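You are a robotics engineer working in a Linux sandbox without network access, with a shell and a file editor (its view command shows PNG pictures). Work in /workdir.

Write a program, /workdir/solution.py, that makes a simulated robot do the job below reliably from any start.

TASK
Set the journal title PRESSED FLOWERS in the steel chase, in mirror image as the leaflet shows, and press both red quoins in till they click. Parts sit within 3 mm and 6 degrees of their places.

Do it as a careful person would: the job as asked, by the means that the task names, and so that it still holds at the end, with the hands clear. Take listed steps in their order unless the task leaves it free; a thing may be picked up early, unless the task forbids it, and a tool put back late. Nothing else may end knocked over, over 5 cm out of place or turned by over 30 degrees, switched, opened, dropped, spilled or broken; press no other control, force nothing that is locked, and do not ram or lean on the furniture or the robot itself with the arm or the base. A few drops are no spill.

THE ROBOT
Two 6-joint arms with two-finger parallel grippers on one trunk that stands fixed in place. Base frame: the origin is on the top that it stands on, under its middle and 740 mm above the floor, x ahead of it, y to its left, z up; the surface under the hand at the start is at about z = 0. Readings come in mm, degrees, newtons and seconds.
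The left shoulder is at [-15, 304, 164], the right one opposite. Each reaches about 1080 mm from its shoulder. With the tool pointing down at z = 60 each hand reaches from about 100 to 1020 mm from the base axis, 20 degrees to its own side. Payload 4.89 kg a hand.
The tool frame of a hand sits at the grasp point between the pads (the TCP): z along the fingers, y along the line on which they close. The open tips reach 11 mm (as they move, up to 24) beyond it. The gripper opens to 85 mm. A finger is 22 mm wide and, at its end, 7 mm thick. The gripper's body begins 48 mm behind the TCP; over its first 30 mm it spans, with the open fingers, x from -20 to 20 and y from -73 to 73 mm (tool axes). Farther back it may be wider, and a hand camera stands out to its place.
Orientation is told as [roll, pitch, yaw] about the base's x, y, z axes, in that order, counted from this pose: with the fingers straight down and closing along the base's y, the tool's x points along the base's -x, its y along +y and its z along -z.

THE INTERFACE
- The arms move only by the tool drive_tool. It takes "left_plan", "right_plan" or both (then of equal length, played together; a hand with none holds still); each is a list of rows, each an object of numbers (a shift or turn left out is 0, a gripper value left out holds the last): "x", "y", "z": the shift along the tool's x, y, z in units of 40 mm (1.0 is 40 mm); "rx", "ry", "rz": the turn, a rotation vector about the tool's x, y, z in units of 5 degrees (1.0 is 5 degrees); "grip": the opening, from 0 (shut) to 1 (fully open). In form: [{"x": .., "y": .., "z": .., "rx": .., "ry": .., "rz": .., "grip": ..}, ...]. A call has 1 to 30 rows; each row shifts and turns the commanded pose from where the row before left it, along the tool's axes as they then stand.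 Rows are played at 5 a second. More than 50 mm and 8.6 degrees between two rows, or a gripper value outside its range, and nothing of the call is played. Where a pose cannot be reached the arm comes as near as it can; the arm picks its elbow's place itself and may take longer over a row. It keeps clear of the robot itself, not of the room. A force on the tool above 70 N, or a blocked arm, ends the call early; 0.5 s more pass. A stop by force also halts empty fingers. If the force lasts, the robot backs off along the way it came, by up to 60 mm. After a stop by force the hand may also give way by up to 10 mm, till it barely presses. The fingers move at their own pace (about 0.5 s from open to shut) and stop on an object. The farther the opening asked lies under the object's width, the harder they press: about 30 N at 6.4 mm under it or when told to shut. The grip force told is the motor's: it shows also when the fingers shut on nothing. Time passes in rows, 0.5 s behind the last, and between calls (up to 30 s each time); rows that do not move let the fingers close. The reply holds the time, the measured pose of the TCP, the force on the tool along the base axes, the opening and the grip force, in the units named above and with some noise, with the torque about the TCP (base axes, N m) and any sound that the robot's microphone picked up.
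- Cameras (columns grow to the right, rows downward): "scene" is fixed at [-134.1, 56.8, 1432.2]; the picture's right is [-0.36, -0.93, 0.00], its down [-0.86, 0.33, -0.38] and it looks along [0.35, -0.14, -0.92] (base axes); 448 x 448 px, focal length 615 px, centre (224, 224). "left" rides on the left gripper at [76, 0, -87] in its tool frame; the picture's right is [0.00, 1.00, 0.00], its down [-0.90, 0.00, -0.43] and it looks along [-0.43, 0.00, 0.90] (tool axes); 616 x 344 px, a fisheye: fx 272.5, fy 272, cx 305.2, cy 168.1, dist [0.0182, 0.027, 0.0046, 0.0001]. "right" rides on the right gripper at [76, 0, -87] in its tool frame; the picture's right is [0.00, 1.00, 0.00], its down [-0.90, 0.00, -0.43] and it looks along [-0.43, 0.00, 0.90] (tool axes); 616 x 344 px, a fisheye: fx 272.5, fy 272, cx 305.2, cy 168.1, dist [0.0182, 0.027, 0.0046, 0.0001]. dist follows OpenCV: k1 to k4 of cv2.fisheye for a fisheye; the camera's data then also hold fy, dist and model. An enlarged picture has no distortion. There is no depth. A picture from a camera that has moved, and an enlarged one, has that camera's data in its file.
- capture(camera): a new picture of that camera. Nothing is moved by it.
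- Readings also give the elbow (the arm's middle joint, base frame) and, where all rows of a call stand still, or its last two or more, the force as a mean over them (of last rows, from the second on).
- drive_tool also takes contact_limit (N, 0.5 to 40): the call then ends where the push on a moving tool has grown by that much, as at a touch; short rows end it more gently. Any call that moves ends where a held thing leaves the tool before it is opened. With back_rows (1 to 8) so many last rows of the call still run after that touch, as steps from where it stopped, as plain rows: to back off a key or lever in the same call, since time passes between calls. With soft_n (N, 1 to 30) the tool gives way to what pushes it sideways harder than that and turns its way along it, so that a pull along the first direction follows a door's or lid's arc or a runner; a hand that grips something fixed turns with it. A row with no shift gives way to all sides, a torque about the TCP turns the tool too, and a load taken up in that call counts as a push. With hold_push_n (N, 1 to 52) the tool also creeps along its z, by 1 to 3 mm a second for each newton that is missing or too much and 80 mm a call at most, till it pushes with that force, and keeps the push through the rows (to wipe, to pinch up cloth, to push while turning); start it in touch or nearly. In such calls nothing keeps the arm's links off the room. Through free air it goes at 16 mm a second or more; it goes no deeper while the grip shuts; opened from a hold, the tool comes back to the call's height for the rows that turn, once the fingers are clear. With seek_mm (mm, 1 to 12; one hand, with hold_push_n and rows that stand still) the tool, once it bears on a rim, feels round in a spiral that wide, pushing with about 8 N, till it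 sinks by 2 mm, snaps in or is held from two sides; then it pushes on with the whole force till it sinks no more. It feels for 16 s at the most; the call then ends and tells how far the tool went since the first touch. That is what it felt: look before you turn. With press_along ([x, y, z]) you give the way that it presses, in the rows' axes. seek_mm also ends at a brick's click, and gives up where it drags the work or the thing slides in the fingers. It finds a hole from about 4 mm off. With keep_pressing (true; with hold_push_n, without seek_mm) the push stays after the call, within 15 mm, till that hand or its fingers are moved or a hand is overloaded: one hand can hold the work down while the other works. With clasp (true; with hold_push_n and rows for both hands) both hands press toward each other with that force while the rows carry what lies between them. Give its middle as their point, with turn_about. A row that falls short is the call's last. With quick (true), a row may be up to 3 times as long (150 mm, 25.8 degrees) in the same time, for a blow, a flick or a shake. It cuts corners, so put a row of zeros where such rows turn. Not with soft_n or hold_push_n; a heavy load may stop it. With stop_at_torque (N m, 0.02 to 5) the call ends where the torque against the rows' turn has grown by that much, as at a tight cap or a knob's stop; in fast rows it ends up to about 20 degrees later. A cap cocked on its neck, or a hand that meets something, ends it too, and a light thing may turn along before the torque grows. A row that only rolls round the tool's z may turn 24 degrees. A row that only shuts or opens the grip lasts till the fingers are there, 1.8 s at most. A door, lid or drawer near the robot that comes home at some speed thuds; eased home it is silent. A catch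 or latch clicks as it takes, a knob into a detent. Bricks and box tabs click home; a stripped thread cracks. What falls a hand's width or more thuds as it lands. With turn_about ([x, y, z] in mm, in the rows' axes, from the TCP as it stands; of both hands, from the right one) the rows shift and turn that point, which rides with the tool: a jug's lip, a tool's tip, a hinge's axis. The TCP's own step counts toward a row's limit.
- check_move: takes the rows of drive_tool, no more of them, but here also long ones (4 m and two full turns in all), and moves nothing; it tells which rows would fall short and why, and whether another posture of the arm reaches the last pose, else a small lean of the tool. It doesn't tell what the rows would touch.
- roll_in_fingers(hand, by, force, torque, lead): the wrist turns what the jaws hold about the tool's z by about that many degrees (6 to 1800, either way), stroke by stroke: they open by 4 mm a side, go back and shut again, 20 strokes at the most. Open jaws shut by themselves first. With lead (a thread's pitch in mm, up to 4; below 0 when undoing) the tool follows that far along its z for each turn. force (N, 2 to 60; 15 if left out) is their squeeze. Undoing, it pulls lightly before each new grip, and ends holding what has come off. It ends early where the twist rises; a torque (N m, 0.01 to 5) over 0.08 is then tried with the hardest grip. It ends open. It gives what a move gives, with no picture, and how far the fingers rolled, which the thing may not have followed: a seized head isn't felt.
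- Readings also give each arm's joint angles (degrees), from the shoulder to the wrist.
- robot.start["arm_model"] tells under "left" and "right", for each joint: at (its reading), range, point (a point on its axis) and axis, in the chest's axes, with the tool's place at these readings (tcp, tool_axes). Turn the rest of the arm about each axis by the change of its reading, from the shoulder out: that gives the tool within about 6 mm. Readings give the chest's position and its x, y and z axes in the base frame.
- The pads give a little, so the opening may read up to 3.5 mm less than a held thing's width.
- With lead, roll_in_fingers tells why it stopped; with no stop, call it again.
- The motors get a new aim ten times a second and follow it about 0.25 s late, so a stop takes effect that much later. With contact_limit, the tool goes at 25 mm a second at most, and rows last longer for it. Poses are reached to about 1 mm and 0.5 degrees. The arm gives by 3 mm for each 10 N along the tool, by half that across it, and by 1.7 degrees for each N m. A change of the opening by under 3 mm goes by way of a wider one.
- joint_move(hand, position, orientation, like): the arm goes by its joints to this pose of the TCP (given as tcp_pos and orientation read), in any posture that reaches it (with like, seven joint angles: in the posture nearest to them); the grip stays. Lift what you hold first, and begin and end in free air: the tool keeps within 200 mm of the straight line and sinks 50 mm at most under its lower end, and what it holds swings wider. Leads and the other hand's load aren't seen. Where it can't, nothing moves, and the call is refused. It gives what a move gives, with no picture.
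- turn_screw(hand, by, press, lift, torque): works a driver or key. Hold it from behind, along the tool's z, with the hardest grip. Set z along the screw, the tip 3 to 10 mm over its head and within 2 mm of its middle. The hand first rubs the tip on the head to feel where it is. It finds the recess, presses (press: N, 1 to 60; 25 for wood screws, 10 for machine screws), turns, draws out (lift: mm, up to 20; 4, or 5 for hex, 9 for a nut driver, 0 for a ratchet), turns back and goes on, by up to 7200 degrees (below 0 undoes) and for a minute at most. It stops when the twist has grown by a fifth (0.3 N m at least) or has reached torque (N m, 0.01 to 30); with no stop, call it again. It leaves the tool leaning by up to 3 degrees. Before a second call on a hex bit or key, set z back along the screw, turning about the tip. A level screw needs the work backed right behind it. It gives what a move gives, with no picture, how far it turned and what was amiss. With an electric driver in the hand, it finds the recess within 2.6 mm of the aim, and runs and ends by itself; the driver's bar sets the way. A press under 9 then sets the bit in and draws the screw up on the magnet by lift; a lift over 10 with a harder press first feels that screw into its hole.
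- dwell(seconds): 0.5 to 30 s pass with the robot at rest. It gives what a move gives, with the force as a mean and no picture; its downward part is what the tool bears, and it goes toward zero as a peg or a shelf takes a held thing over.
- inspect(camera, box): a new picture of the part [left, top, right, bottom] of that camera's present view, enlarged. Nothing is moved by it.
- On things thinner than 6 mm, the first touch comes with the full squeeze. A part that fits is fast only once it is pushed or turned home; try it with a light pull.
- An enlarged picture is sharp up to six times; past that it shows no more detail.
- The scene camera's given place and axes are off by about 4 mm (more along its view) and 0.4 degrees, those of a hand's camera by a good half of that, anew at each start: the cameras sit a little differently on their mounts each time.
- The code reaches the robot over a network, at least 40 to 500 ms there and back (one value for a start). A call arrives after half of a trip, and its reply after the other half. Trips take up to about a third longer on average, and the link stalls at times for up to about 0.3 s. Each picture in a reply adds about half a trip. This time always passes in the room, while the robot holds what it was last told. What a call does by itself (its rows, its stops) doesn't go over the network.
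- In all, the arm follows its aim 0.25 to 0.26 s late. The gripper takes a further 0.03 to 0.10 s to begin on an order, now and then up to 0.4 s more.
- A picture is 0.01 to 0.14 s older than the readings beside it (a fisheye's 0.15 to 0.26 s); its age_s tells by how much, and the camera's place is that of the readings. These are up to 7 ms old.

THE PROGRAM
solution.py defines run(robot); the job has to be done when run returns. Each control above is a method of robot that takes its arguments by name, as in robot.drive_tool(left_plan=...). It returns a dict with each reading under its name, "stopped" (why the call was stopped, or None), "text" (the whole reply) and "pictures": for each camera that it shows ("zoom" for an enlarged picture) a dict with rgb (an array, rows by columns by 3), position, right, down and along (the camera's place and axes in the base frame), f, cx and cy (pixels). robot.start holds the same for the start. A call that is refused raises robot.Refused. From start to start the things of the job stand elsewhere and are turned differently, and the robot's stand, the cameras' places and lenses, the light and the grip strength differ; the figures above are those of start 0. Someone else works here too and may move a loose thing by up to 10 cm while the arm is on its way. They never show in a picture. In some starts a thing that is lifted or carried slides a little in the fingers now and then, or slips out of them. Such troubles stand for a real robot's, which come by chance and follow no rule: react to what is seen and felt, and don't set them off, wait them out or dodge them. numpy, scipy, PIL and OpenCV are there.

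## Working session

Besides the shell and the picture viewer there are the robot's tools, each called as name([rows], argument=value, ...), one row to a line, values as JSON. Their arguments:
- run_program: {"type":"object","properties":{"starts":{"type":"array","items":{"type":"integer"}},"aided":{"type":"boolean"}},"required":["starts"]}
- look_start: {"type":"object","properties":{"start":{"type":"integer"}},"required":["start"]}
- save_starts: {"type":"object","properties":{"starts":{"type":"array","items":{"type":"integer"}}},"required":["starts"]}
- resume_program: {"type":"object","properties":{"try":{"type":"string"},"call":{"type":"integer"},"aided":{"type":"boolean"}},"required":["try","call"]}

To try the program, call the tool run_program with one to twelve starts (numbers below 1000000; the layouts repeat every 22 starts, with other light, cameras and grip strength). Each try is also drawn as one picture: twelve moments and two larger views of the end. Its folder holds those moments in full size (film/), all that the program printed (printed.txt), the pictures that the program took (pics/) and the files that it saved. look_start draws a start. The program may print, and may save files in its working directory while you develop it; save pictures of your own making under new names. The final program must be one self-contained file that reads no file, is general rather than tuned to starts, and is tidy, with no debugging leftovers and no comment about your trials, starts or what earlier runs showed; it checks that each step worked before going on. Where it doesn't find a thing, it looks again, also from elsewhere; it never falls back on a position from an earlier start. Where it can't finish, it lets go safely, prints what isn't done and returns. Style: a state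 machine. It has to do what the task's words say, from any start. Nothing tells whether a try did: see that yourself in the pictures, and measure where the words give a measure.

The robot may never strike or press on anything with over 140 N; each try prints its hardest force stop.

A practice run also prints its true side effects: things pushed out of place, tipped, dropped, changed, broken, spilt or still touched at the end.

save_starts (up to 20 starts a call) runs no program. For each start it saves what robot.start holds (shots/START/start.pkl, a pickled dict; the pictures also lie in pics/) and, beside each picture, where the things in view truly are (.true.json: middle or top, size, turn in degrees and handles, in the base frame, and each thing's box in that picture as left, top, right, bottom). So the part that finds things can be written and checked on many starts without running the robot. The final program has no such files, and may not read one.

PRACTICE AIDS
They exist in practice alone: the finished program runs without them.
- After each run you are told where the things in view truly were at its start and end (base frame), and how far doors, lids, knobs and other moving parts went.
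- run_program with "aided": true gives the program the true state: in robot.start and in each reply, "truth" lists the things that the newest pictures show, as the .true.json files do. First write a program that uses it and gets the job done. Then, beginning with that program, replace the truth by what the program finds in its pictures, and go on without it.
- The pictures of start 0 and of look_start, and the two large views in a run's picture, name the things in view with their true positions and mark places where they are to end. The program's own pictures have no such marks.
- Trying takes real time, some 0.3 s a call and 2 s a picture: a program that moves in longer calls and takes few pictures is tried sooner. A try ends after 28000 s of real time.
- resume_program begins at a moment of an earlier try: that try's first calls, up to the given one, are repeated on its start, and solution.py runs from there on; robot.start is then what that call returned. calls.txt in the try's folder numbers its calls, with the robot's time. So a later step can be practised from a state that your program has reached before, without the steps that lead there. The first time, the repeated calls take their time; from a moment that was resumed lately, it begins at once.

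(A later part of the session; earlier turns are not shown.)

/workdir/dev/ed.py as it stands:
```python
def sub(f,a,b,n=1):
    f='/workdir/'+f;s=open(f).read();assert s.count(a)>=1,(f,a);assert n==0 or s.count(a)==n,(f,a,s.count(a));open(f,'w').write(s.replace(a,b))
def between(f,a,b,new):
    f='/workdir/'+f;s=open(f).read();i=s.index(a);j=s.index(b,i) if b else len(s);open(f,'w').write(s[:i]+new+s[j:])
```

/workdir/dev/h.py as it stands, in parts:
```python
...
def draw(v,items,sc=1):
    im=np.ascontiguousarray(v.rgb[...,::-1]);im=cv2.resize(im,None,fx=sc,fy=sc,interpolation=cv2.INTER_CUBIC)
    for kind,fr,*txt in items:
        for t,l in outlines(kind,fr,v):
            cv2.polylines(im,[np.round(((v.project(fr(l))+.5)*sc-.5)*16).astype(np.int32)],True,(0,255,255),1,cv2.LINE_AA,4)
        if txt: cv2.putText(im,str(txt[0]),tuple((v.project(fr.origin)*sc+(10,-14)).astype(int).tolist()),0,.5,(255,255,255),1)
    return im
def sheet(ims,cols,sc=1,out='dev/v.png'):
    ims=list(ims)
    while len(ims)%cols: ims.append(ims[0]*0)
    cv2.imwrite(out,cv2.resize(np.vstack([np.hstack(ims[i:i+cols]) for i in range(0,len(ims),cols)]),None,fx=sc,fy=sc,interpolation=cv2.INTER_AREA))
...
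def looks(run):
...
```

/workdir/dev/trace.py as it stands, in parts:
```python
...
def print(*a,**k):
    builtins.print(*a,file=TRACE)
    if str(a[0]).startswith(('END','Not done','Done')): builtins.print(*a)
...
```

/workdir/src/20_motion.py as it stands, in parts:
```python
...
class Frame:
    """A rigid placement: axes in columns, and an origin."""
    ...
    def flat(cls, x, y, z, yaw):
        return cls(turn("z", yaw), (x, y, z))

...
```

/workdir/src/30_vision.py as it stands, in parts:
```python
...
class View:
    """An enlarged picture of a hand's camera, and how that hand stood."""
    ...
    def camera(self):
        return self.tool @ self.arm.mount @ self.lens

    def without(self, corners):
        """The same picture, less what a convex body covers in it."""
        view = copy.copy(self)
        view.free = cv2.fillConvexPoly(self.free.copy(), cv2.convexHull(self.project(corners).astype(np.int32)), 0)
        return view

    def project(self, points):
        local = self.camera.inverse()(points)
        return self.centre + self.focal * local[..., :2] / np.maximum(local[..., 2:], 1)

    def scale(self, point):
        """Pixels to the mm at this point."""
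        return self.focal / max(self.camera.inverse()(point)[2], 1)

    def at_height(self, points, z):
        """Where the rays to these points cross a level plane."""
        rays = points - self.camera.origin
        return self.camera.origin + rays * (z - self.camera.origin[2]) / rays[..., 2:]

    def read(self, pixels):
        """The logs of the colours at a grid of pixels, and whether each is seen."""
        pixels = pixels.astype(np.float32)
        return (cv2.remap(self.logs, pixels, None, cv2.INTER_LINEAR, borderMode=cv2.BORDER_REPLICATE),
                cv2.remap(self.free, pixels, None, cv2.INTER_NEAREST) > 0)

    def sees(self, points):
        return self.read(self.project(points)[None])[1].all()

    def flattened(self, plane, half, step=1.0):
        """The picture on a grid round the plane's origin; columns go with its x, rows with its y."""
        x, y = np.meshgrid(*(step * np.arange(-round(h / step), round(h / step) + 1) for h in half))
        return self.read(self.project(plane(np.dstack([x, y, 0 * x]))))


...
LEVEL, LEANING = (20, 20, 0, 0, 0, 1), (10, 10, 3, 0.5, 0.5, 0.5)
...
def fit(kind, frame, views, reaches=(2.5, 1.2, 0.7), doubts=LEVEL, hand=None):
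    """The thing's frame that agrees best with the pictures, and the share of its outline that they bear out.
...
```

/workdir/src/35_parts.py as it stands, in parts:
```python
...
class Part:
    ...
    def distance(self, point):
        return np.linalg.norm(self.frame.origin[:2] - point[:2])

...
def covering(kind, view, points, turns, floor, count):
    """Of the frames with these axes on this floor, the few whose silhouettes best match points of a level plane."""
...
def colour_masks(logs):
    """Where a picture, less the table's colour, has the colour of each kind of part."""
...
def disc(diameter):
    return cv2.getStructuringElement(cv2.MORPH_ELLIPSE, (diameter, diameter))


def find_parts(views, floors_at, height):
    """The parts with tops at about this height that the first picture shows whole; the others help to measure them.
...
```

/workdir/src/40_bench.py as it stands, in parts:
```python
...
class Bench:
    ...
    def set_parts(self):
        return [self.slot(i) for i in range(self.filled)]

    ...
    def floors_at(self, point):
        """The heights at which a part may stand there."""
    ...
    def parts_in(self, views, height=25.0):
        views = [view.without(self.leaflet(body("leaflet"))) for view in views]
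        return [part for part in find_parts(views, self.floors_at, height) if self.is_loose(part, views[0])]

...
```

```bash
cd /workdir && cat src/50_job.py
```

```text
# --------------------------------------------------------------------------- the job

SURVEY = ((490, 130, 280), (490, 380, 280), (360, 370, 220), (350, 110, 220), (200, 140, 220))    # for the left hand
SEARCH = [(x, side * y) for side in (1, -1) for x, y in ((110, 130), (300, 100), (440, 120), (500, 420), (260, 420), (120, 300))]


class Stuck(Exception):
    """The job can't go on."""


def pose_looking(point, distance, yaw, slant):
    """The tool's pose from which its camera sees a point, slant degrees from straight above."""
    pitch = 15 - slant
    ray = turn("z", yaw) @ turn("y", -slant) @ -Z
    return np.r_[point - distance * ray - axes_of((0, 0, 0, 0, pitch, yaw)) @ CAMERA_PLACE, 0, pitch, yaw]


class Job:
    """The state machine. Each state is a method that does one step, checks it, and returns the next state."""

    def __init__(self, robot):
        self.robot, self.bench = robot, Bench()
        self.arms = [Arm(robot, "left"), Arm(robot, "right")]
        self.arms[0].other, self.arms[1].other = self.arms[::-1]
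        self.arm = self.arms[0]         # the arm at work; the other one waits
        self.views, self.plan, self.part = [], None, None
        self.failed, self.vantages, self.efforts, self.locked = set(), None, {}, False

    def run(self):
        state = self.rise
        try:
            while state:
                state = state()
        except (Stuck, self.robot.Refused) as reason:
            self.give_up(reason)

    # ----- helpers

    def spend(self, step, most):
        """Counts an attempt at a step, for the part that is due."""
        key = step, self.bench.filled
        self.efforts[key] = self.efforts.get(key, 0) + 1
        if self.efforts[key] > most:
            raise Stuck(f"too many attempts to {step}")

    def use(self, arm):
        """Makes this arm the one at work, once the other is out of its way."""
        if arm.other.stance is not arm.other.park or arm is not self.arm:
            if not any(self.travel(arm.other, arm.other.park) for _ in range(2)):
                raise Stuck(f"the {arm.other.name} arm can't make way")
            arm.other.stance = arm.other.park
        self.arm = arm

    def travel(self, arm, goal, opening=None, load=None):
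        """Takes the tool to a pose by a clear route; tells whether it got there."""
        goal, obstacles = arm.unwound(goal), self.bench.for_travel()
        width = max(arm.opening, opening or 0)
        for path in itertools.islice(arm.routes(arm.pose, goal, obstacles, width, load), 4):
            if arm.allows(path):
                return not arm.follow(path[1:], opening=opening) and arm.settle(goal, 3)
        return False

    def nearest_first(self, point):
        return sorted(self.arms, key=lambda arm: self.effort(arm, point))

    def effort(self, arm, point):
        return abs(np.linalg.norm(point[:2] - arm.base[:2]) - 400) + 220 * (arm is not self.arm)

    def look_at(self, point, radius, distance, ways, arms=None):
        """A picture of a point from the first of these ways (yaw, slant) that an arm can take; or None."""
        for arm in arms or self.nearest_first(point):
            for yaw, slant in ways:
                pose = arm.unwound(pose_looking(point, distance, yaw, slant))
                if arm.clearance(pose, self.bench.for_travel(), 60) >= 0:
                    self.use(arm)
                    if self.travel(arm, pose, 60):
                        return arm.look(point, radius)
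        return None

    def overlook(self, point, yaw=0):
        """A wide picture of the table round a point."""
        ways = [(yaw + more, slant) for slant in (0, 15, 30) for more in (0, 90, -90, 180)]
        return self.look_at(np.r_[point[:2], 10], 190, 290, ways)

    def measure(self, part, view):
        """What lies in a part's place now. A picture from a little aside tells how high a part without print lies."""
        arm, here, views = self.arm, self.arm.pose, [view]
        for aside in () if part.kind in GLYPHS else (40, -40):
            if len(views) < 2 and self.travel(arm, shifted(here, aside * axes_of(here)[:, 1])):
                views.append(arm.look(part.frame.origin, 50))
                self.travel(arm, here)
        return self.bench.renew(part, views)

    def track_chase(self, load=None):
        """Measures the chase from above a slot; tells whether it is still about where it was."""
        tool = Frame.tool(self.arm.pose)
        view = self.arm.look(tool((45, 0, 60)), 125)
        chase, support = fit("chase", self.bench.chase, [view if load is None else view.without(tool(load))], (5, 2, 1))
        if support > 0.4:
            self.bench.chase = chase
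        return support > 0.4

    def miss(self, point):
        """Has the next search begin round this point."""
        self.vantages = [(point, 0), (point, 120)] + [(xy, yaw) for yaw in (0, 100) for xy in SEARCH]

    def holds(self):
        return abs(self.arm.opening - self.plan.width) < (8 if self.plan.part.kind == "block" else 3.5)

    # ----- getting to know the table

    def rise(self):
        for arm in self.arms:
            arm.follow([np.r_[arm.pose[:2], max(arm.pose[2], 320), arm.pose[3:]]], contact_limit=15)
            arm.stance = arm.pose
        return self.survey

    def survey(self):
        """Pictures of the whole table; finds the chase and the leaflet in them."""
        self.spend("find the chase and the leaflet", 4)
        again, self.views = len(self.views) > 0, []
        for arm in (self.arm, self.arm.other):
            self.use(arm)
            for x, y, z in SURVEY:
                if self.travel(arm, np.array([x, arm.side * y, z + 25 * again, 0, 13, -20 * arm.side * again]), FULL_OPENING):
                    self.views.append(arm.look(Frame.tool(arm.pose)(CAMERA_PLACE + (-57, 0, 295)), 180))
            own = [view for view in self.views if view.arm is arm]
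            if not own:
                raise Stuck(f"the {arm.name} arm can't look over the table")
            arm.table = table_colour(own)
        (chase, chase_support), (leaflet, leaflet_support) = find_chase(self.views), find_leaflet(self.views)
        if chase_support < 0.08 or leaflet_support < 0.08:
            return self.survey
        self.bench.chase, self.bench.leaflet = chase, leaflet
        return self.calibrate

    def calibrate(self):
        """Sets each camera right by the chase, then finds the parts in the survey's pictures."""
        bench = self.bench
        for arm in (self.arm, self.arm.other):
            centre, views = bench.chase(CHASE_SIZE * Z), []
            for yaw in (-90, 0, 90):
                ways = [(arm.side * yaw + more, slant) for more in (0, 25, -25) for slant in (0, 15, 28)]
                views.append(self.look_at(centre, 112, 185, ways, [arm]))
            views = [view for view in views if view]
            if len(views) < 2:
                return self.survey
            bench.chase, support = calibrate(arm, bench.chase, [view for view in self.views if view.arm is arm] + views)
            if support < 0.45:
                return self.survey
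        bench.leaflet = fit("leaflet", bench.leaflet, self.views, (4, 2))[0]
        bench.map_bare_table(self.views)
        bench.loose = []
        bench.note([part for view in self.views for part in bench.parts_in([view])])
        self.miss(bench.chase.origin)
        return self.choose

    # ----- finding the next part

    def plans(self, parts):
        """The ways to bring one of these parts nearer to its slot that haven't failed, the easiest first."""
        bench = self.bench
        direct = [plan for part in parts if part.upright and part.kind != "block"
                  for arm in self.arms for plan in setting_plans(bench, arm, part)]
        direct.sort(key=lambda plan: self.effort(plan.arm, plan.pick[0]) + 0.5 * abs(plan.pick[0][5] - plan.put[0][5])
                    + 0.3 * abs(plan.pick[0][5] - plan.arm.pose[5]) - 10 * plan.opening)
        shifts = (plan for part in sorted(parts, key=lambda part: not part.upright)
                  for plan in shifting_plans(bench, self.nearest_first(part.frame.origin), part))
        return (plan for plan in itertools.chain(direct, shifts) if self.key(plan) not in self.failed)

    @staticmethod
    def key(plan):
        return plan.name, *np.round(plan.part.frame.origin[:2] / 30).tolist()

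    def choose(self):
        bench = self.bench
        if bench.filled == len(SLOTS):
            return self.review
        kind = SLOTS[bench.filled][0]
        self.spend(f"find a way to the {kind}", 70)
        parts = [part for part in bench.loose if part.kind == kind]
        self.plan = next(self.plans([part for part in parts if part.upright or part.sides_seen]), None)
        if self.plan:
            return self.approach
        unsure = [part for part in parts if part.sides_seen is None] + bench.doubtful()
        if unsure:
            self.part = unsure[0]
            return self.examine
        unread = [part for part in bench.loose if part.kind == "block" and part.close and part.support > 0.5]
        self.plan = next(self.plans(unread), None) if kind in GLYPHS else None
        return self.approach if self.plan else self.search

    def search(self):
        """Looks again, from the next place that is left."""
        if not self.vantages:
            raise Stuck(f"found no {SLOTS[self.bench.filled][0]} within reach")
        view = self.overlook(*self.vantages.pop(0))
        if view:
            self.bench.note(self.bench.parts_in([view]))
        return self.choose

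    def examine(self):
        """Looks at a part closely, side by side, till it is clear what it is and how it lies."""
        bench, part, sides = self.bench, self.part, 0
        edge = heading(min(part.frame.axes.T, key=lambda axis: abs(axis[2])))
        for yaw in edge + np.array([0, 180, 90, 270]):
            ways = [(yaw + more, slant) for slant in (42, 32, 24) for more in (0, 25, -25)]
            view = self.look_at(part.frame.origin, 45, 155, ways)
            if view:
                sides, before = sides + 1, part
                part = self.measure(part, view)
                if part is None:
                    self.miss(before.frame.origin)
                    return self.choose
                letter = read_side(part, view) if part.kind == "block" else None
                if letter:
                    bench.forget(part)
                    bench.note([letter])
                    part = letter
                if part.kind != "block":
                    break
        part.sides_seen = sides
        return self.choose

    def approach(self):
        """Goes above the part and measures it there."""
        plan = self.plan
        self.use(plan.arm)
        if not self.travel(plan.arm, plan.pick[1], plan.opening):
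            self.failed.add(self.key(plan))
            return self.choose
        part = self.measure(plan.part, plan.arm.look(plan.part.frame.origin, 58))
        if part is None:
            self.miss(plan.part.frame.origin)
            return self.search
        if part.kind != plan.part.kind:
            return self.choose
        if not part.close:
            self.failed.add(self.key(plan))
            return self.choose
        self.part = part
        return self.line_up

    def line_up(self):
        """Plans the grasp anew for the part as it was just measured."""
        before, self.plan = self.plan, next(self.plans([self.part]), None)
        if self.plan is None:
            return self.choose
        if self.plan.arm is self.arm and np.abs(self.plan.pick[1] - self.arm.pose).max() < 13:
            return self.pick
        self.spend("reach the part", 12)
        if self.plan.name != before.name:
            self.failed.add(self.key(before))
        return self.approach

    # ----- moving it

    def pick(self):
        plan, arm = self.plan, self.arm
        self.spend("grasp the part", 10)
        pose, above = plan.pick
        arm.follow([above], opening=plan.opening)
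        if arm.follow([pose], step=5, contact_limit=6):
            short = np.linalg.norm(arm.pose[:3] - pose[:3])
            arm.follow([shifted(arm.pose, 2 * Z)])
            if short > 3:
                arm.follow([above])
                self.failed.add(self.key(plan))
                return self.choose
        else:
            arm.settle(pose, 0.8)
        plan.grip = (Frame.tool(pose) @ plan.grip.inverse()).inverse() @ Frame.tool(arm.pose)
        arm.grip(0)
        self.bench.forget(plan.part)
        if not self.holds():
            arm.grip(plan.opening)
            arm.follow([above])
            return self.lose
        if arm.follow([above], step=5, contact_limit=12) and self.holds():
            self.failed.add(self.key(plan))
            arm.follow([pose], step=2, contact_limit=20)
            arm.grip(plan.opening)
            arm.follow([above])
        return self.carry if self.holds() else self.lose

    def lose(self):
        """The part isn't in the hand: looks for it, beginning here."""
        self.arm.grip(40)
        self.miss(self.arm.pose[:3])
        return self.search

    def carry(self):
        plan, arm = self.plan, self.arm
        self.spend("carry the part", 12)
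        arrived = self.travel(arm, plan.put[1], load=plan.load)
        if not self.holds():
            return self.lose
        if not arrived:
            return self.carry if arm.stopped else self.divert
        expected = Frame.tool(arm.pose) @ plan.grip.inverse()
        if plan.part.upright and plan.part.kind != "block":
            held = find_in_hand(plan.part.kind, expected, arm.look(expected.origin, 30))
            if held.support > 0.45:
                plan.grip = held.frame.inverse() @ Frame.tool(arm.pose)
            elif not plan.spot:
                return self.divert
        return self.put_down if plan.spot else self.aim

    def divert(self):
        """The part can't go where it was meant to as it is held: takes it to a spot of the table."""
        self.spend("put the part down", 4)
        self.failed.add(self.key(self.plan))
        if not self.plan.aim_at_table(self.bench, np.round(self.plan.part.frame.axes[2])):
            raise Stuck("no place to put the part down")
        return self.carry

    def put_down(self):
        plan, arm = self.plan, self.arm
        tool, placed = plan.spot @ plan.grip, Part(plan.part.kind, plan.spot)
        pose = arm.unwound(pose_of(tool.origin, tool.axes))
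        above = shifted(pose, plan.put[1][:3] - plan.put[0][:3])
        arm.follow([above])
        if not arm.follow([shifted(pose, 4 * Z)], step=4, contact_limit=4):
            arm.follow([shifted(pose, -4 * Z)], step=1, contact_limit=3)
        if not self.holds():
            arm.follow([above])
            return self.lose
        if arm.pose[2] - pose[2] > TRAY_FLOOR + 7:
            arm.follow([above])
            self.bench.bare_spots = [spot for spot in self.bench.bare_spots if placed.distance(spot) > 45]
            return self.divert
        arm.follow([shifted(arm.pose, 0.5 * Z)])
        arm.grip(plan.width + 10)
        arm.follow([above], step=20)
        return self.choose if self.measure(placed, arm.look(plan.spot.origin, 58)) else self.lose

    # ----- setting it

    def aim(self):
        if not self.track_chase(self.plan.load):
            return self.refind_chase
        return self.lower if self.plan.aim_at_slot(self.bench) else self.divert

    def refind_chase(self):
        self.spend("find the chase again", 3)
        arm, bench = self.arm, self.bench
        if self.travel(arm, np.r_[arm.pose[:2], 200, 0, 0, arm.pose[5]], load=self.plan.load):
            view = arm.look(bench.chase.origin, 260)
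            chase, support = find_chase([view])
            if support > 0.4:
                bench.chase = chase
        if not self.holds():
            return self.lose
        return self.carry if self.plan.aim_at_slot(bench) else self.divert

    def lower(self):
        """Takes the part down into the pocket; where it meets the rim, the hand feels for the way in."""
        arm, (pose, above) = self.arm, self.plan.put
        self.spend("lower the part into the chase", 8)
        arm.clicked = False
        arm.follow([above])
        if not arm.follow([shifted(pose, 14 * Z)], step=5, contact_limit=6):
            arm.settle(shifted(pose, 14 * Z), 0.9)
            arm.follow([shifted(pose, -2 * Z)], step=2, contact_limit=5)
            if self.holds() and 5 < arm.pose[2] - pose[2] < 12:
                arm.drive([{}, {}], hold_push_n=7, seek_mm=3)
        if self.holds() and arm.pose[2] - pose[2] > 5:
            arm.follow([above])
            return self.carry
        return self.press if self.plan.part.kind == "quoin" else self.close_up

    def close_up(self):
        """Slides the part along the row up to the one before."""
        arm, along = self.arm, self.bench.chase.axes[:, 0]
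        if self.holds():
            arm.follow([shifted(arm.pose, 0.8 * Z)])
            way = (self.plan.put[0][:3] - arm.pose[:3]) @ along + PLAY + 0.2
            arm.follow([shifted(arm.pose, way * along)], step=0.8, contact_limit=6)
        return self.release

    def press(self):
        """Presses the quoin on down till it clicks. One that holds against a light pull is home too."""
        arm, above = self.arm, self.plan.put[1]
        for _ in range(3):
            if self.holds() and not arm.clicked:
                arm.follow([shifted(arm.pose, -6 * Z)], step=0.8, contact_limit=12)
        self.locked = arm.clicked
        if self.holds() and not self.locked:
            arm.follow([self.plan.put[0]])
            self.locked = bool(arm.follow([above], step=1, contact_limit=6)) and self.holds()
        return self.carry if self.holds() and not self.locked else self.release

    def release(self):
        self.arm.grip(DEPTH + 8)
        self.arm.follow([np.r_[self.arm.pose[:2], self.plan.put[1][2:]]], step=15)
        return self.verify

    def verify(self):
        """Sees whether the part stands in its slot."""
        self.track_chase()
        bench, slot = self.bench, self.bench.slot(self.bench.filled)
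        view = self.arm.look(slot.frame.origin, 45)
        self.part = find_in_slot(slot, bench.slot(bench.filled - 1), view)
        if self.part is None:
            bench.note(bench.parts_in([view]))
            self.miss(slot.frame.origin)
            return self.choose
        if not self.part.fills(slot) or slot.kind == "quoin" and not self.locked:
            bench.note([self.part])
            return self.line_up
        bench.loose = [part for part in bench.loose if slot.distance(part.frame.origin) > 7]
        bench.filled += 1
        self.failed = set()
        self.miss(bench.chase.origin)
        return self.choose

    # ----- ending

    def review(self):
        """Looks over the locked chase, from another side if need be, and takes the hand away."""
        bench, unseen = self.bench, range(len(SLOTS))
        for yaw in bench.chase.yaw + np.array([90, -90, 0]):
            ways = [(yaw + more, slant) for slant in (0, 15, 28) for more in (0, 40, -40)]
            view = self.look_at(bench.chase(CHASE_SIZE * Z), 112, 185, ways) if unseen else None
            if view:
                bench.chase = fit("chase", bench.chase, [view])[0]
                unseen = [i for i in unseen if not is_set(bench.slot(i), view)]
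        self.travel(self.arm, self.arm.park)
        print("Not done: not seen in place:" if unseen else "Done.", ", ".join(SLOTS[i][0] for i in unseen))

    def give_up(self, reason):
        """Sets down what the hand holds, takes the hand away and tells what is left to do."""
        arm, plan = self.arm, self.plan
        with contextlib.suppress(self.robot.Refused):
            if arm.loaded:
                if plan.aim_at_table(self.bench, np.round(plan.part.frame.axes[2])):
                    self.travel(arm, plan.put[1], load=plan.load)
                arm.follow([np.r_[arm.pose[:2], 20, arm.pose[3:]]], step=3, contact_limit=3)
                arm.grip(plan.width + 10)
            arm.follow([shifted(arm.pose, RISE * Z)], contact_limit=10)
            self.travel(arm, arm.park)
        print(f"Not done ({reason}). Still to be set:", ", ".join(kind for kind, _ in SLOTS[self.bench.filled:]))


def run(robot):
    Job(robot).run()
```

```bash
cd /workdir && cat dev/h.py dev/t11.py dev/sum.py dev/resume.py
```

```text
import pickle,glob,sys,time
exec(''.join(open(f).read() for f in sorted(glob.glob('/workdir/src/*.py'))))
np.set_printoptions(precision=2,suppress=True,linewidth=160)
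class Fake:
    def __init__(s,n): s.name=n;s.mount=Frame(np.eye(3),np.zeros(3));s.opening=85
def load(f,opening=85):
    log,truth=pickle.load(open(f+'/look.pkl','rb'))
    arms={n:Fake(n) for n in ('left','right')};V=[]
    for e in log:
        tag,a,pose,p=e[:4]
        arms[a].pose=pose;arms[a].opening=e[4] if len(e)>4 else opening;v=View(p,arms[a]);v.tag=tag;v.rgb=p['rgb'];V.append(v)
    for a in arms.values():
        S=[v for v in V if v.arm is a and v.tag=='survey']
        if S: a.table=table_colour(S)
    return arms,V,truth
RUNS=['runs/008_start7']+sorted(glob.glob('runs/010_*'))
def draw(v,items,sc=1):
    im=np.ascontiguousarray(v.rgb[...,::-1]);im=cv2.resize(im,None,fx=sc,fy=sc,interpolation=cv2.INTER_CUBIC)
    for kind,fr,*txt in items:
        for t,l in outlines(kind,fr,v):
            cv2.polylines(im,[np.round(((v.project(fr(l))+.5)*sc-.5)*16).astype(np.int32)],True,(0,255,255),1,cv2.LINE_AA,4)
        if txt: cv2.putText(im,str(txt[0]),tuple((v.project(fr.origin)*sc+(10,-14)).astype(int).tolist()),0,.5,(255,255,255),1)
    return im
def sheet(ims,cols,sc=1,out='dev/v.png'):
    ims=list(ims)
    while len(ims)%cols: ims.append(ims[0]*0)
    cv2.imwrite(out,cv2.resize(np.vstack([np.hstack(ims[i:i+cols]) for i in range(0,len(ims),cols)]),None,fx=sc,fy=sc,interpolation=cv2.INTER_AREA))
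def snaps(run):
    mod=sys.modules.setdefault('sol',type(sys)('sol'))
    for c in (Job,Arm,Bench,Part,Plan,Frame): setattr(mod,c.__name__,c)
    S=pickle.load(open(run+'/snaps.pkl','rb'))
    return {k:(v[0],pickle.loads(v[1])) for k,v in S.items()}
def looks(run):
    S=snaps(run);out=[]
    for n,state,d in pickle.load(open(run+'/looks.pkl','rb')):
        k=max(k for k in S if k<n);job=S[k][1];last=S[max(S)][1]
        arm=[a for a in last.arms if a.name==d['arm']][0]
        v=View.__new__(View);v.arm=arm;v.tool=Frame(*d['tool']);v.lens=Frame(*d['lens']);v.focal=d['focal'];v.centre=d['centre']
        v.rgb=cv2.imdecode(d['logs'],1);v.logs=np.log(v.rgb.astype(np.float32)+4);v.free=np.ones(v.logs.shape[:2],np.uint8)
        balls=hand_balls(d['opening'])
        for side in (-1,1):
            finger=balls[(side*balls[:,1]>0)&(balls[:,2]>-40)]
            v.free=v.without(v.tool(np.vstack([finger[:,:3]+finger[:,3:]*w for w in np.vstack([np.eye(3),-np.eye(3)])]))).free
        v.n=n;v.state=state;v.job=job;v.opening=d['opening'];out.append(v)
    return out
exec(open('dev/h.py').read())
L=looks('runs/023_start10');L=[v for v in L if v.n>400][:12];ims=[]
for i,v in enumerate(L):
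    b=v.job.bench;t=time.time()
    if v.state=='search': P=b.parts_in([v]);W=[v];c,s=find_chase([v]);print('chase',c.origin,c.yaw,s)
    elif L[i-1].state=='search': W=[v,L[i+1]];P=b.parts_in(W,31)
    else: continue
    print(v.n,v.state,[(p.kind,p.frame.origin,p.frame.axes[2],round(p.support,2)) for p in P],round(time.time()-t,1))
    if len(W)>1: ims+=[draw(w,[(p.kind,p.frame,p.kind[:4]) for p in P]) for w in W]
sheet(ims,4,0.5)
# usage: sum.py runs...  compact digest of unusual events
import os,sys,re,collections
for r in sys.argv[1:]:
    L=open(r+('/trace.txt' if os.path.exists(r+'/trace.txt') else '/printed.txt')).read().split('\n');print('==',r)
    c=collections.Counter();out=[];per=collections.OrderedDict()
    for l in L:
        m=re.match(r'\[(\d+)\] #(\d+) (\d+)s (\w+)(.*)',l)
        if m: per.setdefault(int(m[1]),[]).append((m[4],m[2],m[5]))
        elif 'sank' in l: c['seek']+=1
        elif re.search('click|heard|Done|Not done|END|Error|Trace|left the|gave up|above 70|blocked',l): out.append(l.strip()[:170])
    for f,S in per.items():
        names=[s[0] for s in S if s[0] not in('rise','survey','calibrate')]
        norm='choose approach line_up pick carry aim lower close_up release verify'.split()
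        if [n for n in names if n not in('close_up','press')]!=[n for n in norm if n!='close_up']:
            t=' '.join(names).replace('choose approach line_up pick carry put_down','RELAY').replace('choose approach line_up pick carry aim lower close_up release verify','SET').replace('choose approach line_up pick carry aim lower press release verify','SET')
            print(f' [{f}] #{S[0][1]}',t[:400])
    print(' ',dict(c),*out,sep='\n  ')
# usage: resume.py run call [UNTIL]  -> writes dev/opt.py and builds
import sys,pickle,zlib,base64,subprocess
S=pickle.load(open(f'/workdir/runs/{sys.argv[1]}/snaps.pkl','rb'));e=S[int(sys.argv[2])]
print('state',e[0])
open('/workdir/dev/opt.py','w').write(f"RESUME='{base64.b64encode(zlib.compress(pickle.dumps(e))).decode()}'\n"+(f'UNTIL={sys.argv[3]}\n' if len(sys.argv)>3 else ''))
subprocess.run('cd /workdir; cat dev/trace.py dev/opt.py > dev/x.py; dev/build.sh dev/x.py',shell=True)
```

```bash
cd /workdir && cat > dev/t12.py <<'EOF'
exec(open('dev/h.py').read())
L=looks('runs/023_start10');L=[v for v in L if v.n>400][:12];ims=[]
print([(v.n,v.state) for v in L])
pickle.dump(None,open('/tmp/x','wb'))
for v in L[:6]:
    b=v.job.bench
    view=v;height=31
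    plane = Frame.flat(*view.at_height(view.camera((0, 0, 100)), height), 0)
    half = round(min(480 / view.scale(plane.origin), 300))
    logs, seen = view.flattened(plane, (half, half))
    l2 = logs - view.arm.table
    masks=colour_masks(cv2.GaussianBlur(l2,(0,0),.7))
    m=masks['block']&seen
    m2=cv2.morphologyEx(cv2.morphologyEx(m.astype(np.uint8), cv2.MORPH_CLOSE, disc(3)),cv2.MORPH_OPEN,disc(11))
    im=np.clip(np.exp(logs)-4,0,255).astype(np.uint8)[...,::-1]
    mm=np.dstack([m*255,m2*255,seen*80]).astype(np.uint8)
    ims+=[cv2.resize(draw(v,[]),(400,400)),cv2.resize(np.ascontiguousarray(im),(400,400)),cv2.resize(mm,(400,400),interpolation=0)]
sheet(ims[:12],3,0.8)
EOF
python3 dev/t12.py
```

```text
[(407, 'search'), (410, 'examine'), (413, 'examine'), (418, 'search'), (421, 'examine'), (424, 'examine'), (429, 'search'), (432, 'examine'), (435, 'examine'), (440, 'search'), (443, 'examine'), (446, 'examine')]
```

View /workdir/dev/v.png

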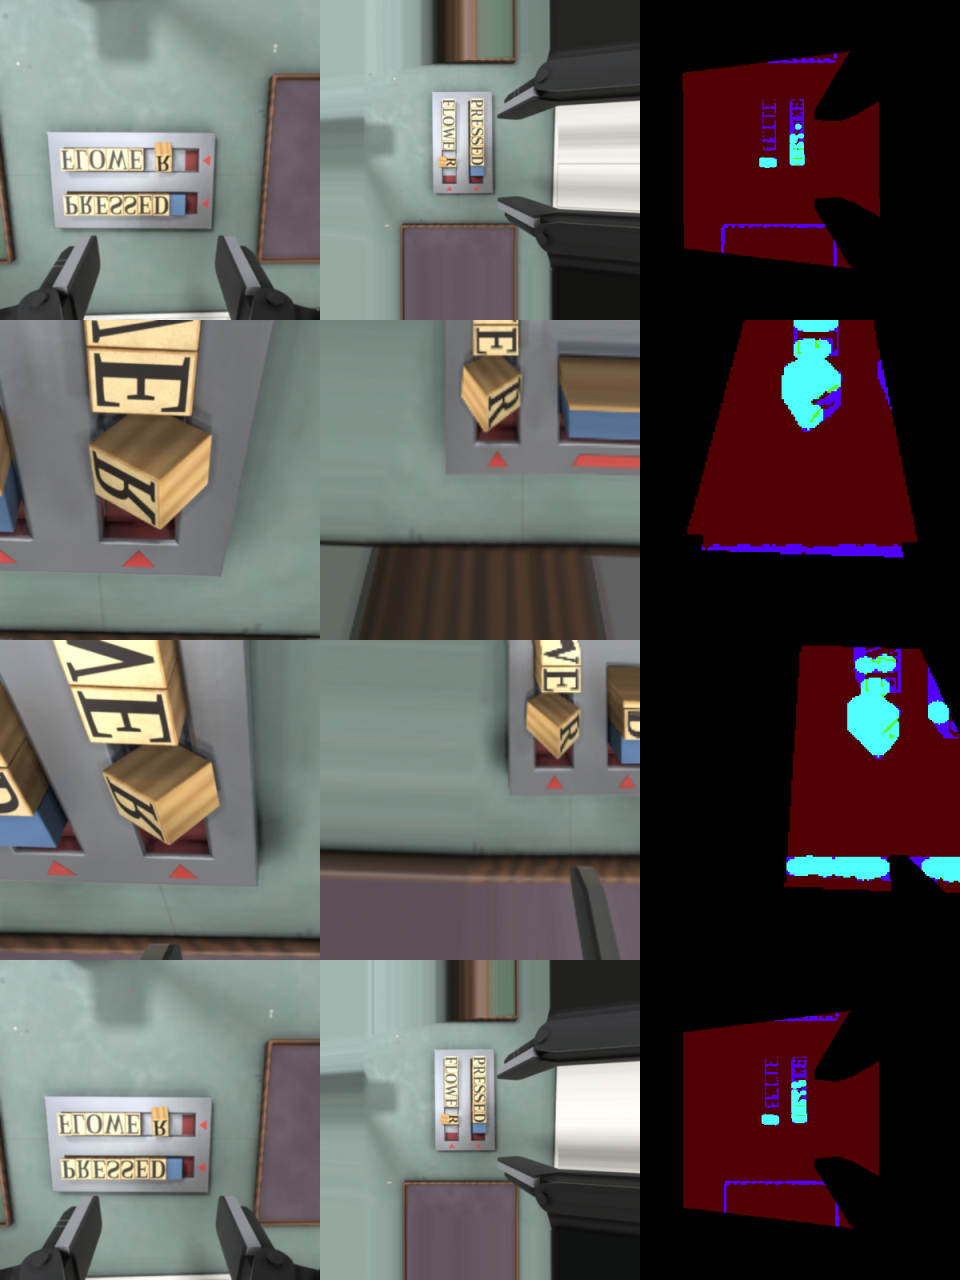

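```bash
cd /workdir && cat > dev/t12.py <<'EOF'
exec(open('dev/h.py').read())
L=looks('runs/023_start10');L=[v for v in L if v.n>400][:12];ims=[]
_mb=match_blob;_rl=read_letter
def match_blob(kind,views,points,floors):
    r=_mb(kind,views,points,floors);print('  blob',kind,len(points),points.mean(0),floors,r and (r.frame.origin,r.frame.axes[2],r.support))
    turns = Rotation.random(2000, 0).as_matrix();view=views[0]
    guesses = [frame for floor in floors for frame in covering(kind, view, points, turns, floor, 6)]
    fits = [fit(kind, frame, views, (4, 2.5, 1.2, 0.7), LEANING) for frame in guesses]
    print('    ',np.array([s for f,s in fits]))
    if kind=='block' and len(points)>500:
        f,s=max(fits,key=lambda f:f[1])
        ims.extend(draw(w,[(kind,f,round(s,2))]) for w in views)
    return r
def read_letter(view,point,floors):
    r=_rl(view,point,floors);print('  letter',point,r and (r.kind,r.frame.origin,r.support));return r
for i in (1,4):
    v=L[i];b=v.job.bench;W=[v,L[i+1]];P=b.parts_in(W,31);print(P)
sheet(ims,2,0.8)
EOF
python3 dev/t12.py
```

```text
  letter [234.86  45.8   31.  ] ('E', array([232.16,  51.52,  15.5 ]), np.float64(0.77839065033828))
  letter [265.86  76.8   31.  ] None
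  letter [235.86  79.8   31.  ] None
  blob block 902 [228.2   69.18  31.  ] (4.0, np.float64(13.0), 27.0) None
     [0.24 0.26 0.19 0.14 0.25 0.24 0.14 0.14 0.15 0.14 0.12 0.12 0.22 0.23 0.15 0.14 0.14 0.14]
[]
  letter [232.16  46.44  31.  ] ('E', array([232.11,  51.55,  15.5 ]), np.float64(0.7815123126388243))
  letter [236.16  79.44  31.  ] None
  blob block 919 [228.37  68.6   31.  ] (4.0, np.float64(13.0), 27.0) None
     [0.09 0.17 0.24 0.09 0.09 0.09 0.17 0.14 0.14 0.17 0.18 0.22 0.23 0.2  0.18 0.23 0.15 0.15]
[]
```

View /workdir/dev/v.png

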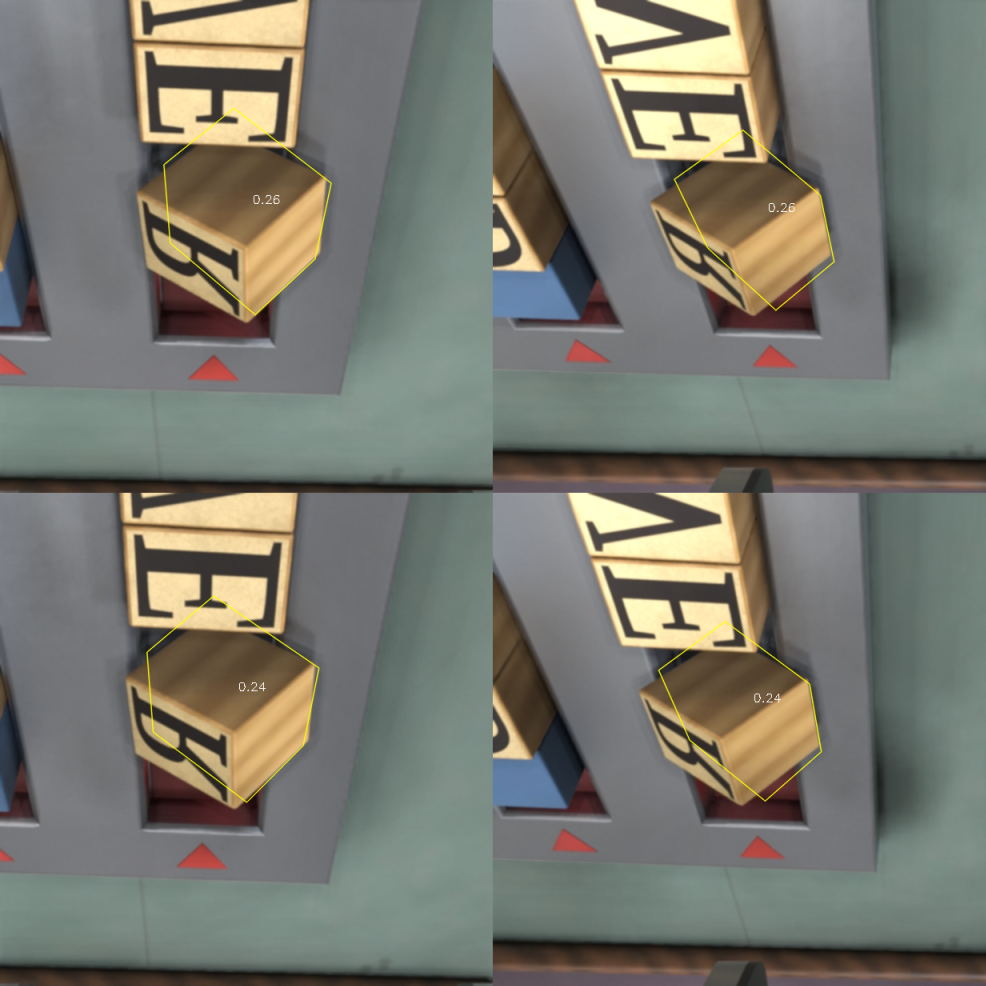

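```bash
cd /workdir && cat > dev/t12.py <<'EOF'
exec(open('dev/h.py').read())
L=looks('runs/023_start10');L=[v for v in L if v.n>400][:12];ims=[]
for i in (1,4):
    v=L[i];b=v.job.bench;W=[v,L[i+1]];view=v;height=31
    for p in b.set_parts(): W=[w.without(p.corners) for w in W]
    view=W[0]
    plane = Frame.flat(*view.at_height(view.camera((0, 0, 100)), height), 0)
    half = round(min(480 / view.scale(plane.origin), 300))
    logs, seen = view.flattened(plane, (half, half))
    m=colour_masks(cv2.GaussianBlur(logs - view.arm.table,(0,0),.7))['block']&seen
    m=cv2.morphologyEx(cv2.morphologyEx(m.astype(np.uint8), cv2.MORPH_CLOSE, disc(7)),cv2.MORPH_OPEN,disc(11))
    rows,columns=np.nonzero(m);points=plane(np.c_[columns - half, rows - half, 0 * rows]);print(len(points))
    t=time.time()
    turns = Rotation.random(2000, 0).as_matrix()
    guesses = [frame for floor in (4,13,27) for frame in covering('block', view, points, turns, floor, 6)]
    fits = [fit('block', frame, W, (4, 2.5, 1.2, 0.7), LEANING) for frame in guesses]
    print('    ',np.array([s for f,s in fits]),time.time()-t)
    f,s=max(fits,key=lambda f:f[1]);print(f.origin,f.axes)
    for w in W:
        im=draw(w,[('block',f,round(s,2))])
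        for q in w.project(points[::3]): cv2.circle(im,tuple(q.astype(int).tolist()),1,(255,0,255))
        ims.append(im)
sheet(ims,2,0.8)
EOF
python3 dev/t12.py
```

```text
873
     [0.66 0.56 0.66 0.56 0.66 0.56 0.66 0.66 0.56 0.56 0.66 0.56 0.66 0.43 0.66 0.5  0.66 0.6 ] 1.4594273567199707
[229.44  80.25  20.94] [[ 0.04  0.81  0.59]
 [-1.    0.04  0.01]
 [-0.01 -0.59  0.81]]
884
     [0.57 0.67 0.67 0.57 0.57 0.67 0.67 0.57 0.67 0.57 0.57 0.57 0.67 0.57 0.51 0.67 0.62 0.52] 1.097407341003418
[229.41  80.39  20.83] [[ 0.04  0.81  0.59]
 [-1.    0.04  0.01]
 [-0.01 -0.59  0.81]]
```

View /workdir/dev/v.png

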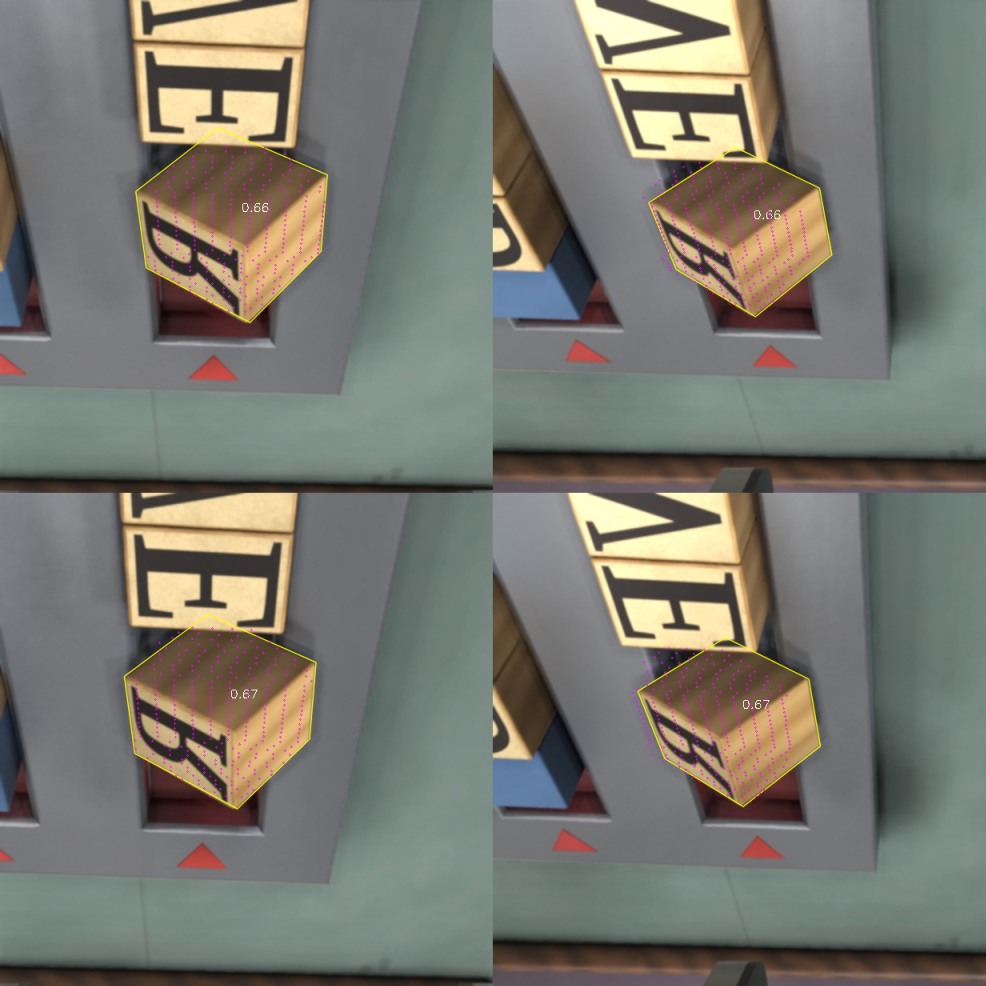

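```bash
cd /workdir && cp -r src dev/src_023b && cat > /tmp/e1.py <<'EOF'
exec(open('/workdir/dev/ed.py').read())
P='src/35_parts.py';B='src/40_bench.py';J='src/50_job.py'
between(P,'def find_parts(',None,'''def find_parts(views, floors_at, height, known):
    """The parts with tops at about this height that the first picture shows whole; the others help to measure them.

    floors_at tells at what heights a part may stand at a point; the known parts are not sought.
    """
    view, parts = views[0], []
    plane = Frame.flat(*view.at_height(view.camera((0, 0, 100)), height), 0)
    half = round(min(480 / view.scale(plane.origin), 300))
    logs, seen = view.flattened(plane, (half, half))
    logs = logs - view.arm.table

    def points_of(mask):
        rows, columns = np.nonzero(mask)
        return plane(np.c_[columns - half, rows - half, 0 * rows])

    def take(part):
        if part and view.sees(part.corners) and all(other.distance(part.frame.origin) > 9 for other in parts):
            parts.append(part)

    ink = cv2.morphologyEx(logs[..., 0].astype(np.float32), cv2.MORPH_BLACKHAT, disc(7))
    warm = cv2.dilate(((logs[..., 0] - logs[..., 2] > 0.1) & (logs[..., 0] > -0.3)).astype(np.uint8), disc(5))
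    inky = cv2.GaussianBlur(np.clip(ink - 0.15, 0, 0.6) * warm * seen, (0, 0), 5)
    for point in points_of((inky == ndimage.maximum_filter(inky, 11)) & (inky > 0.06)):
        if floors_at(point) and all(part.distance(point) > 9 for part in parts + known):
            take(read_letter(view, point, floors_at(point)))
    for kind, mask in colour_masks(cv2.GaussianBlur(logs, (0, 0), 0.7)).items():
        alike = [part for part in parts + known if kind in LOOKS_LIKE.get(part.kind, ("block", "narrow spacer"))]
        rest = [functools.reduce(View.without, (part.corners for part in alike), each) for each in views]
        mask = cv2.morphologyEx(mask.astype(np.uint8), cv2.MORPH_CLOSE, disc(7 if kind == "block" else 3))
        mask &= cv2.erode(rest[0].flattened(plane, (half, half))[1].astype(np.uint8), disc(3))
        count, labels = cv2.connectedComponents(cv2.morphologyEx(mask, cv2.MORPH_OPEN, disc(11 if kind == "block" else 7)))
        for label in range(1, count):
            points = points_of(labels == label)
            if 150 < len(points) < 1500 and floors_at(points.mean(0)):
                take(match_blob(kind, rest, points, floors_at(points.mean(0))))
    return parts
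''')
EOF
grep -n "def t\|^exec\|^for\|^L=" dev/t9.py dev/t10.py dev/t8.py dev/stat.py | head -30; cat dev/t10.py dev/t9.py; cat runs/023_start10/trace.txt | sed -n 1,12p; ls runs/023_start10; ls shots | head -50
```

```text
dev/t9.py:1:exec(open('/workdir/dev/h.py').read())
dev/t9.py:2:L=pickle.load(open('runs/016_start0/e.pkl','rb'))
dev/t9.py:5:for i,(tag,cmd,pose,j,pic,r,_) in enumerate(L):
dev/t10.py:1:exec(open('dev/h.py').read())
dev/t10.py:4:for a in job.arms: a.stance=a.park
dev/t10.py:5:for n in range(22):
dev/t8.py:1:exec(open('/workdir/dev/h.py').read())
dev/t8.py:3:for n in (120,123):
dev/stat.py:5:for f in ['runs/008_start7']+sorted(glob.glob('runs/010_*')):
exec(open('dev/h.py').read())
import json
S=snaps('runs/023_start5');job=[s[1] for s in S.values() if s[0]=='approach'][0];b=job.bench;b.loose=[];b.leaflet=Frame.flat(470,0,0,0)
for a in job.arms: a.stance=a.park
for n in range(22):
    fs=glob.glob(f'shots/{n}/pics/*scene.true.json')
    if not fs: print(n,'none');continue
    T=json.load(open(fs[0]));T=T if isinstance(T,list) else T.get('things',T)
    c=[t for t in T if 'chase' in t['name']]
    if not c: print(n,'no chase');continue
    c=c[0];m=c['centre'];yaw=[v for k,v in c.items() if 'turn' in k or 'yaw' in k or 'deg' in k][0]
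    b.chase=Frame.flat(m[0],m[1],0,yaw);worst=[]
    for i in range(18):
        b.filled=i;s=b.slot(i);o=[]
        for arm in job.arms:
            for g in setting_grips(s.kind):
                tool=s.frame@Frame.flat(-3,0,0,0)@g;pose=arm.unwound(pose_of(tool.origin,tool.axes))
                o.append(arm.clearance(pose,b.room(-50),32))
        worst.append(max(o))
    print(n,m,yaw,'worst',np.argmin(worst),round(min(worst)))
exec(open('/workdir/dev/h.py').read())
L=pickle.load(open('runs/016_start0/e.pkl','rb'))
a=Fake('left');c=Frame.flat(295.28,-50.16,0,80.2)
print(L[0][6],L[0][5].keys())
for i,(tag,cmd,pose,j,pic,r,_) in enumerate(L):
    a.pose=pose;v=View(pic,a);f,s=fit('chase',c,[v],(4,2,1,1));
    if i==0: f0=f;T0=v.tool;C0=v.camera.origin
    true=v.camera.origin-(f.origin-f0.origin)-C0
    print(f'{tag:5}',cmd,'tcp',T0.inverse()(pose[:3]),'cam',T0.axes.T@(v.camera.origin-C0),'seen',(T0.axes.T@true)[:2],np.array(j)[[0,1,3,4]],f'{s:.2f}')
[0] #0 5s rise 
[0] #2 53s survey  cpu5
[0] #39 94s calibrate [259.6   45.65   0.  ] -90.88 quoi E O P quoi E R E F L wide B narr S S D R T W S cpu24
[0] #59 94s choose P [ 41.7  219.46  11.5 ] s0.90 right [ 0.  0. 81.] op36.0
[0] #59 132s approach 
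[0] #66 132s line_up P [ 41.6  219.47  11.5 ] s0.89 right [ 0.  0. 82.] op36.0
[0] #66 144s pick 
      held s0.98 d[-0.17  0.36 -1.21] rot[ 0.    0.11 -0.77]
[0] #72 149s carry 
[0] #76 149s aim chase s0.96 d[ 0.04 -0.14  0.  ] 0.08
      #80 stopped in row 5 (right hand): touch pos [283.6, -14.3, 47.1] F [0.2, 0.8, 0.0] op 23.9   
      #81 None pos [285.2, -18.6, 40.1] F [0.6, 2.3, 3.1] op 23.9 ['the right tool went since the first touch: [1.6, -3.5, 0.1]'] ['the right tool went since the first touch'] 
calls.txt
film
film.png
looks.pkl
pics
printed.txt
snaps.pkl
solution.py
trace.txt
0
1
10
11
12
13
14
15
16
17
18
19
2
20
21
3
4
5
6
7
8
9
```

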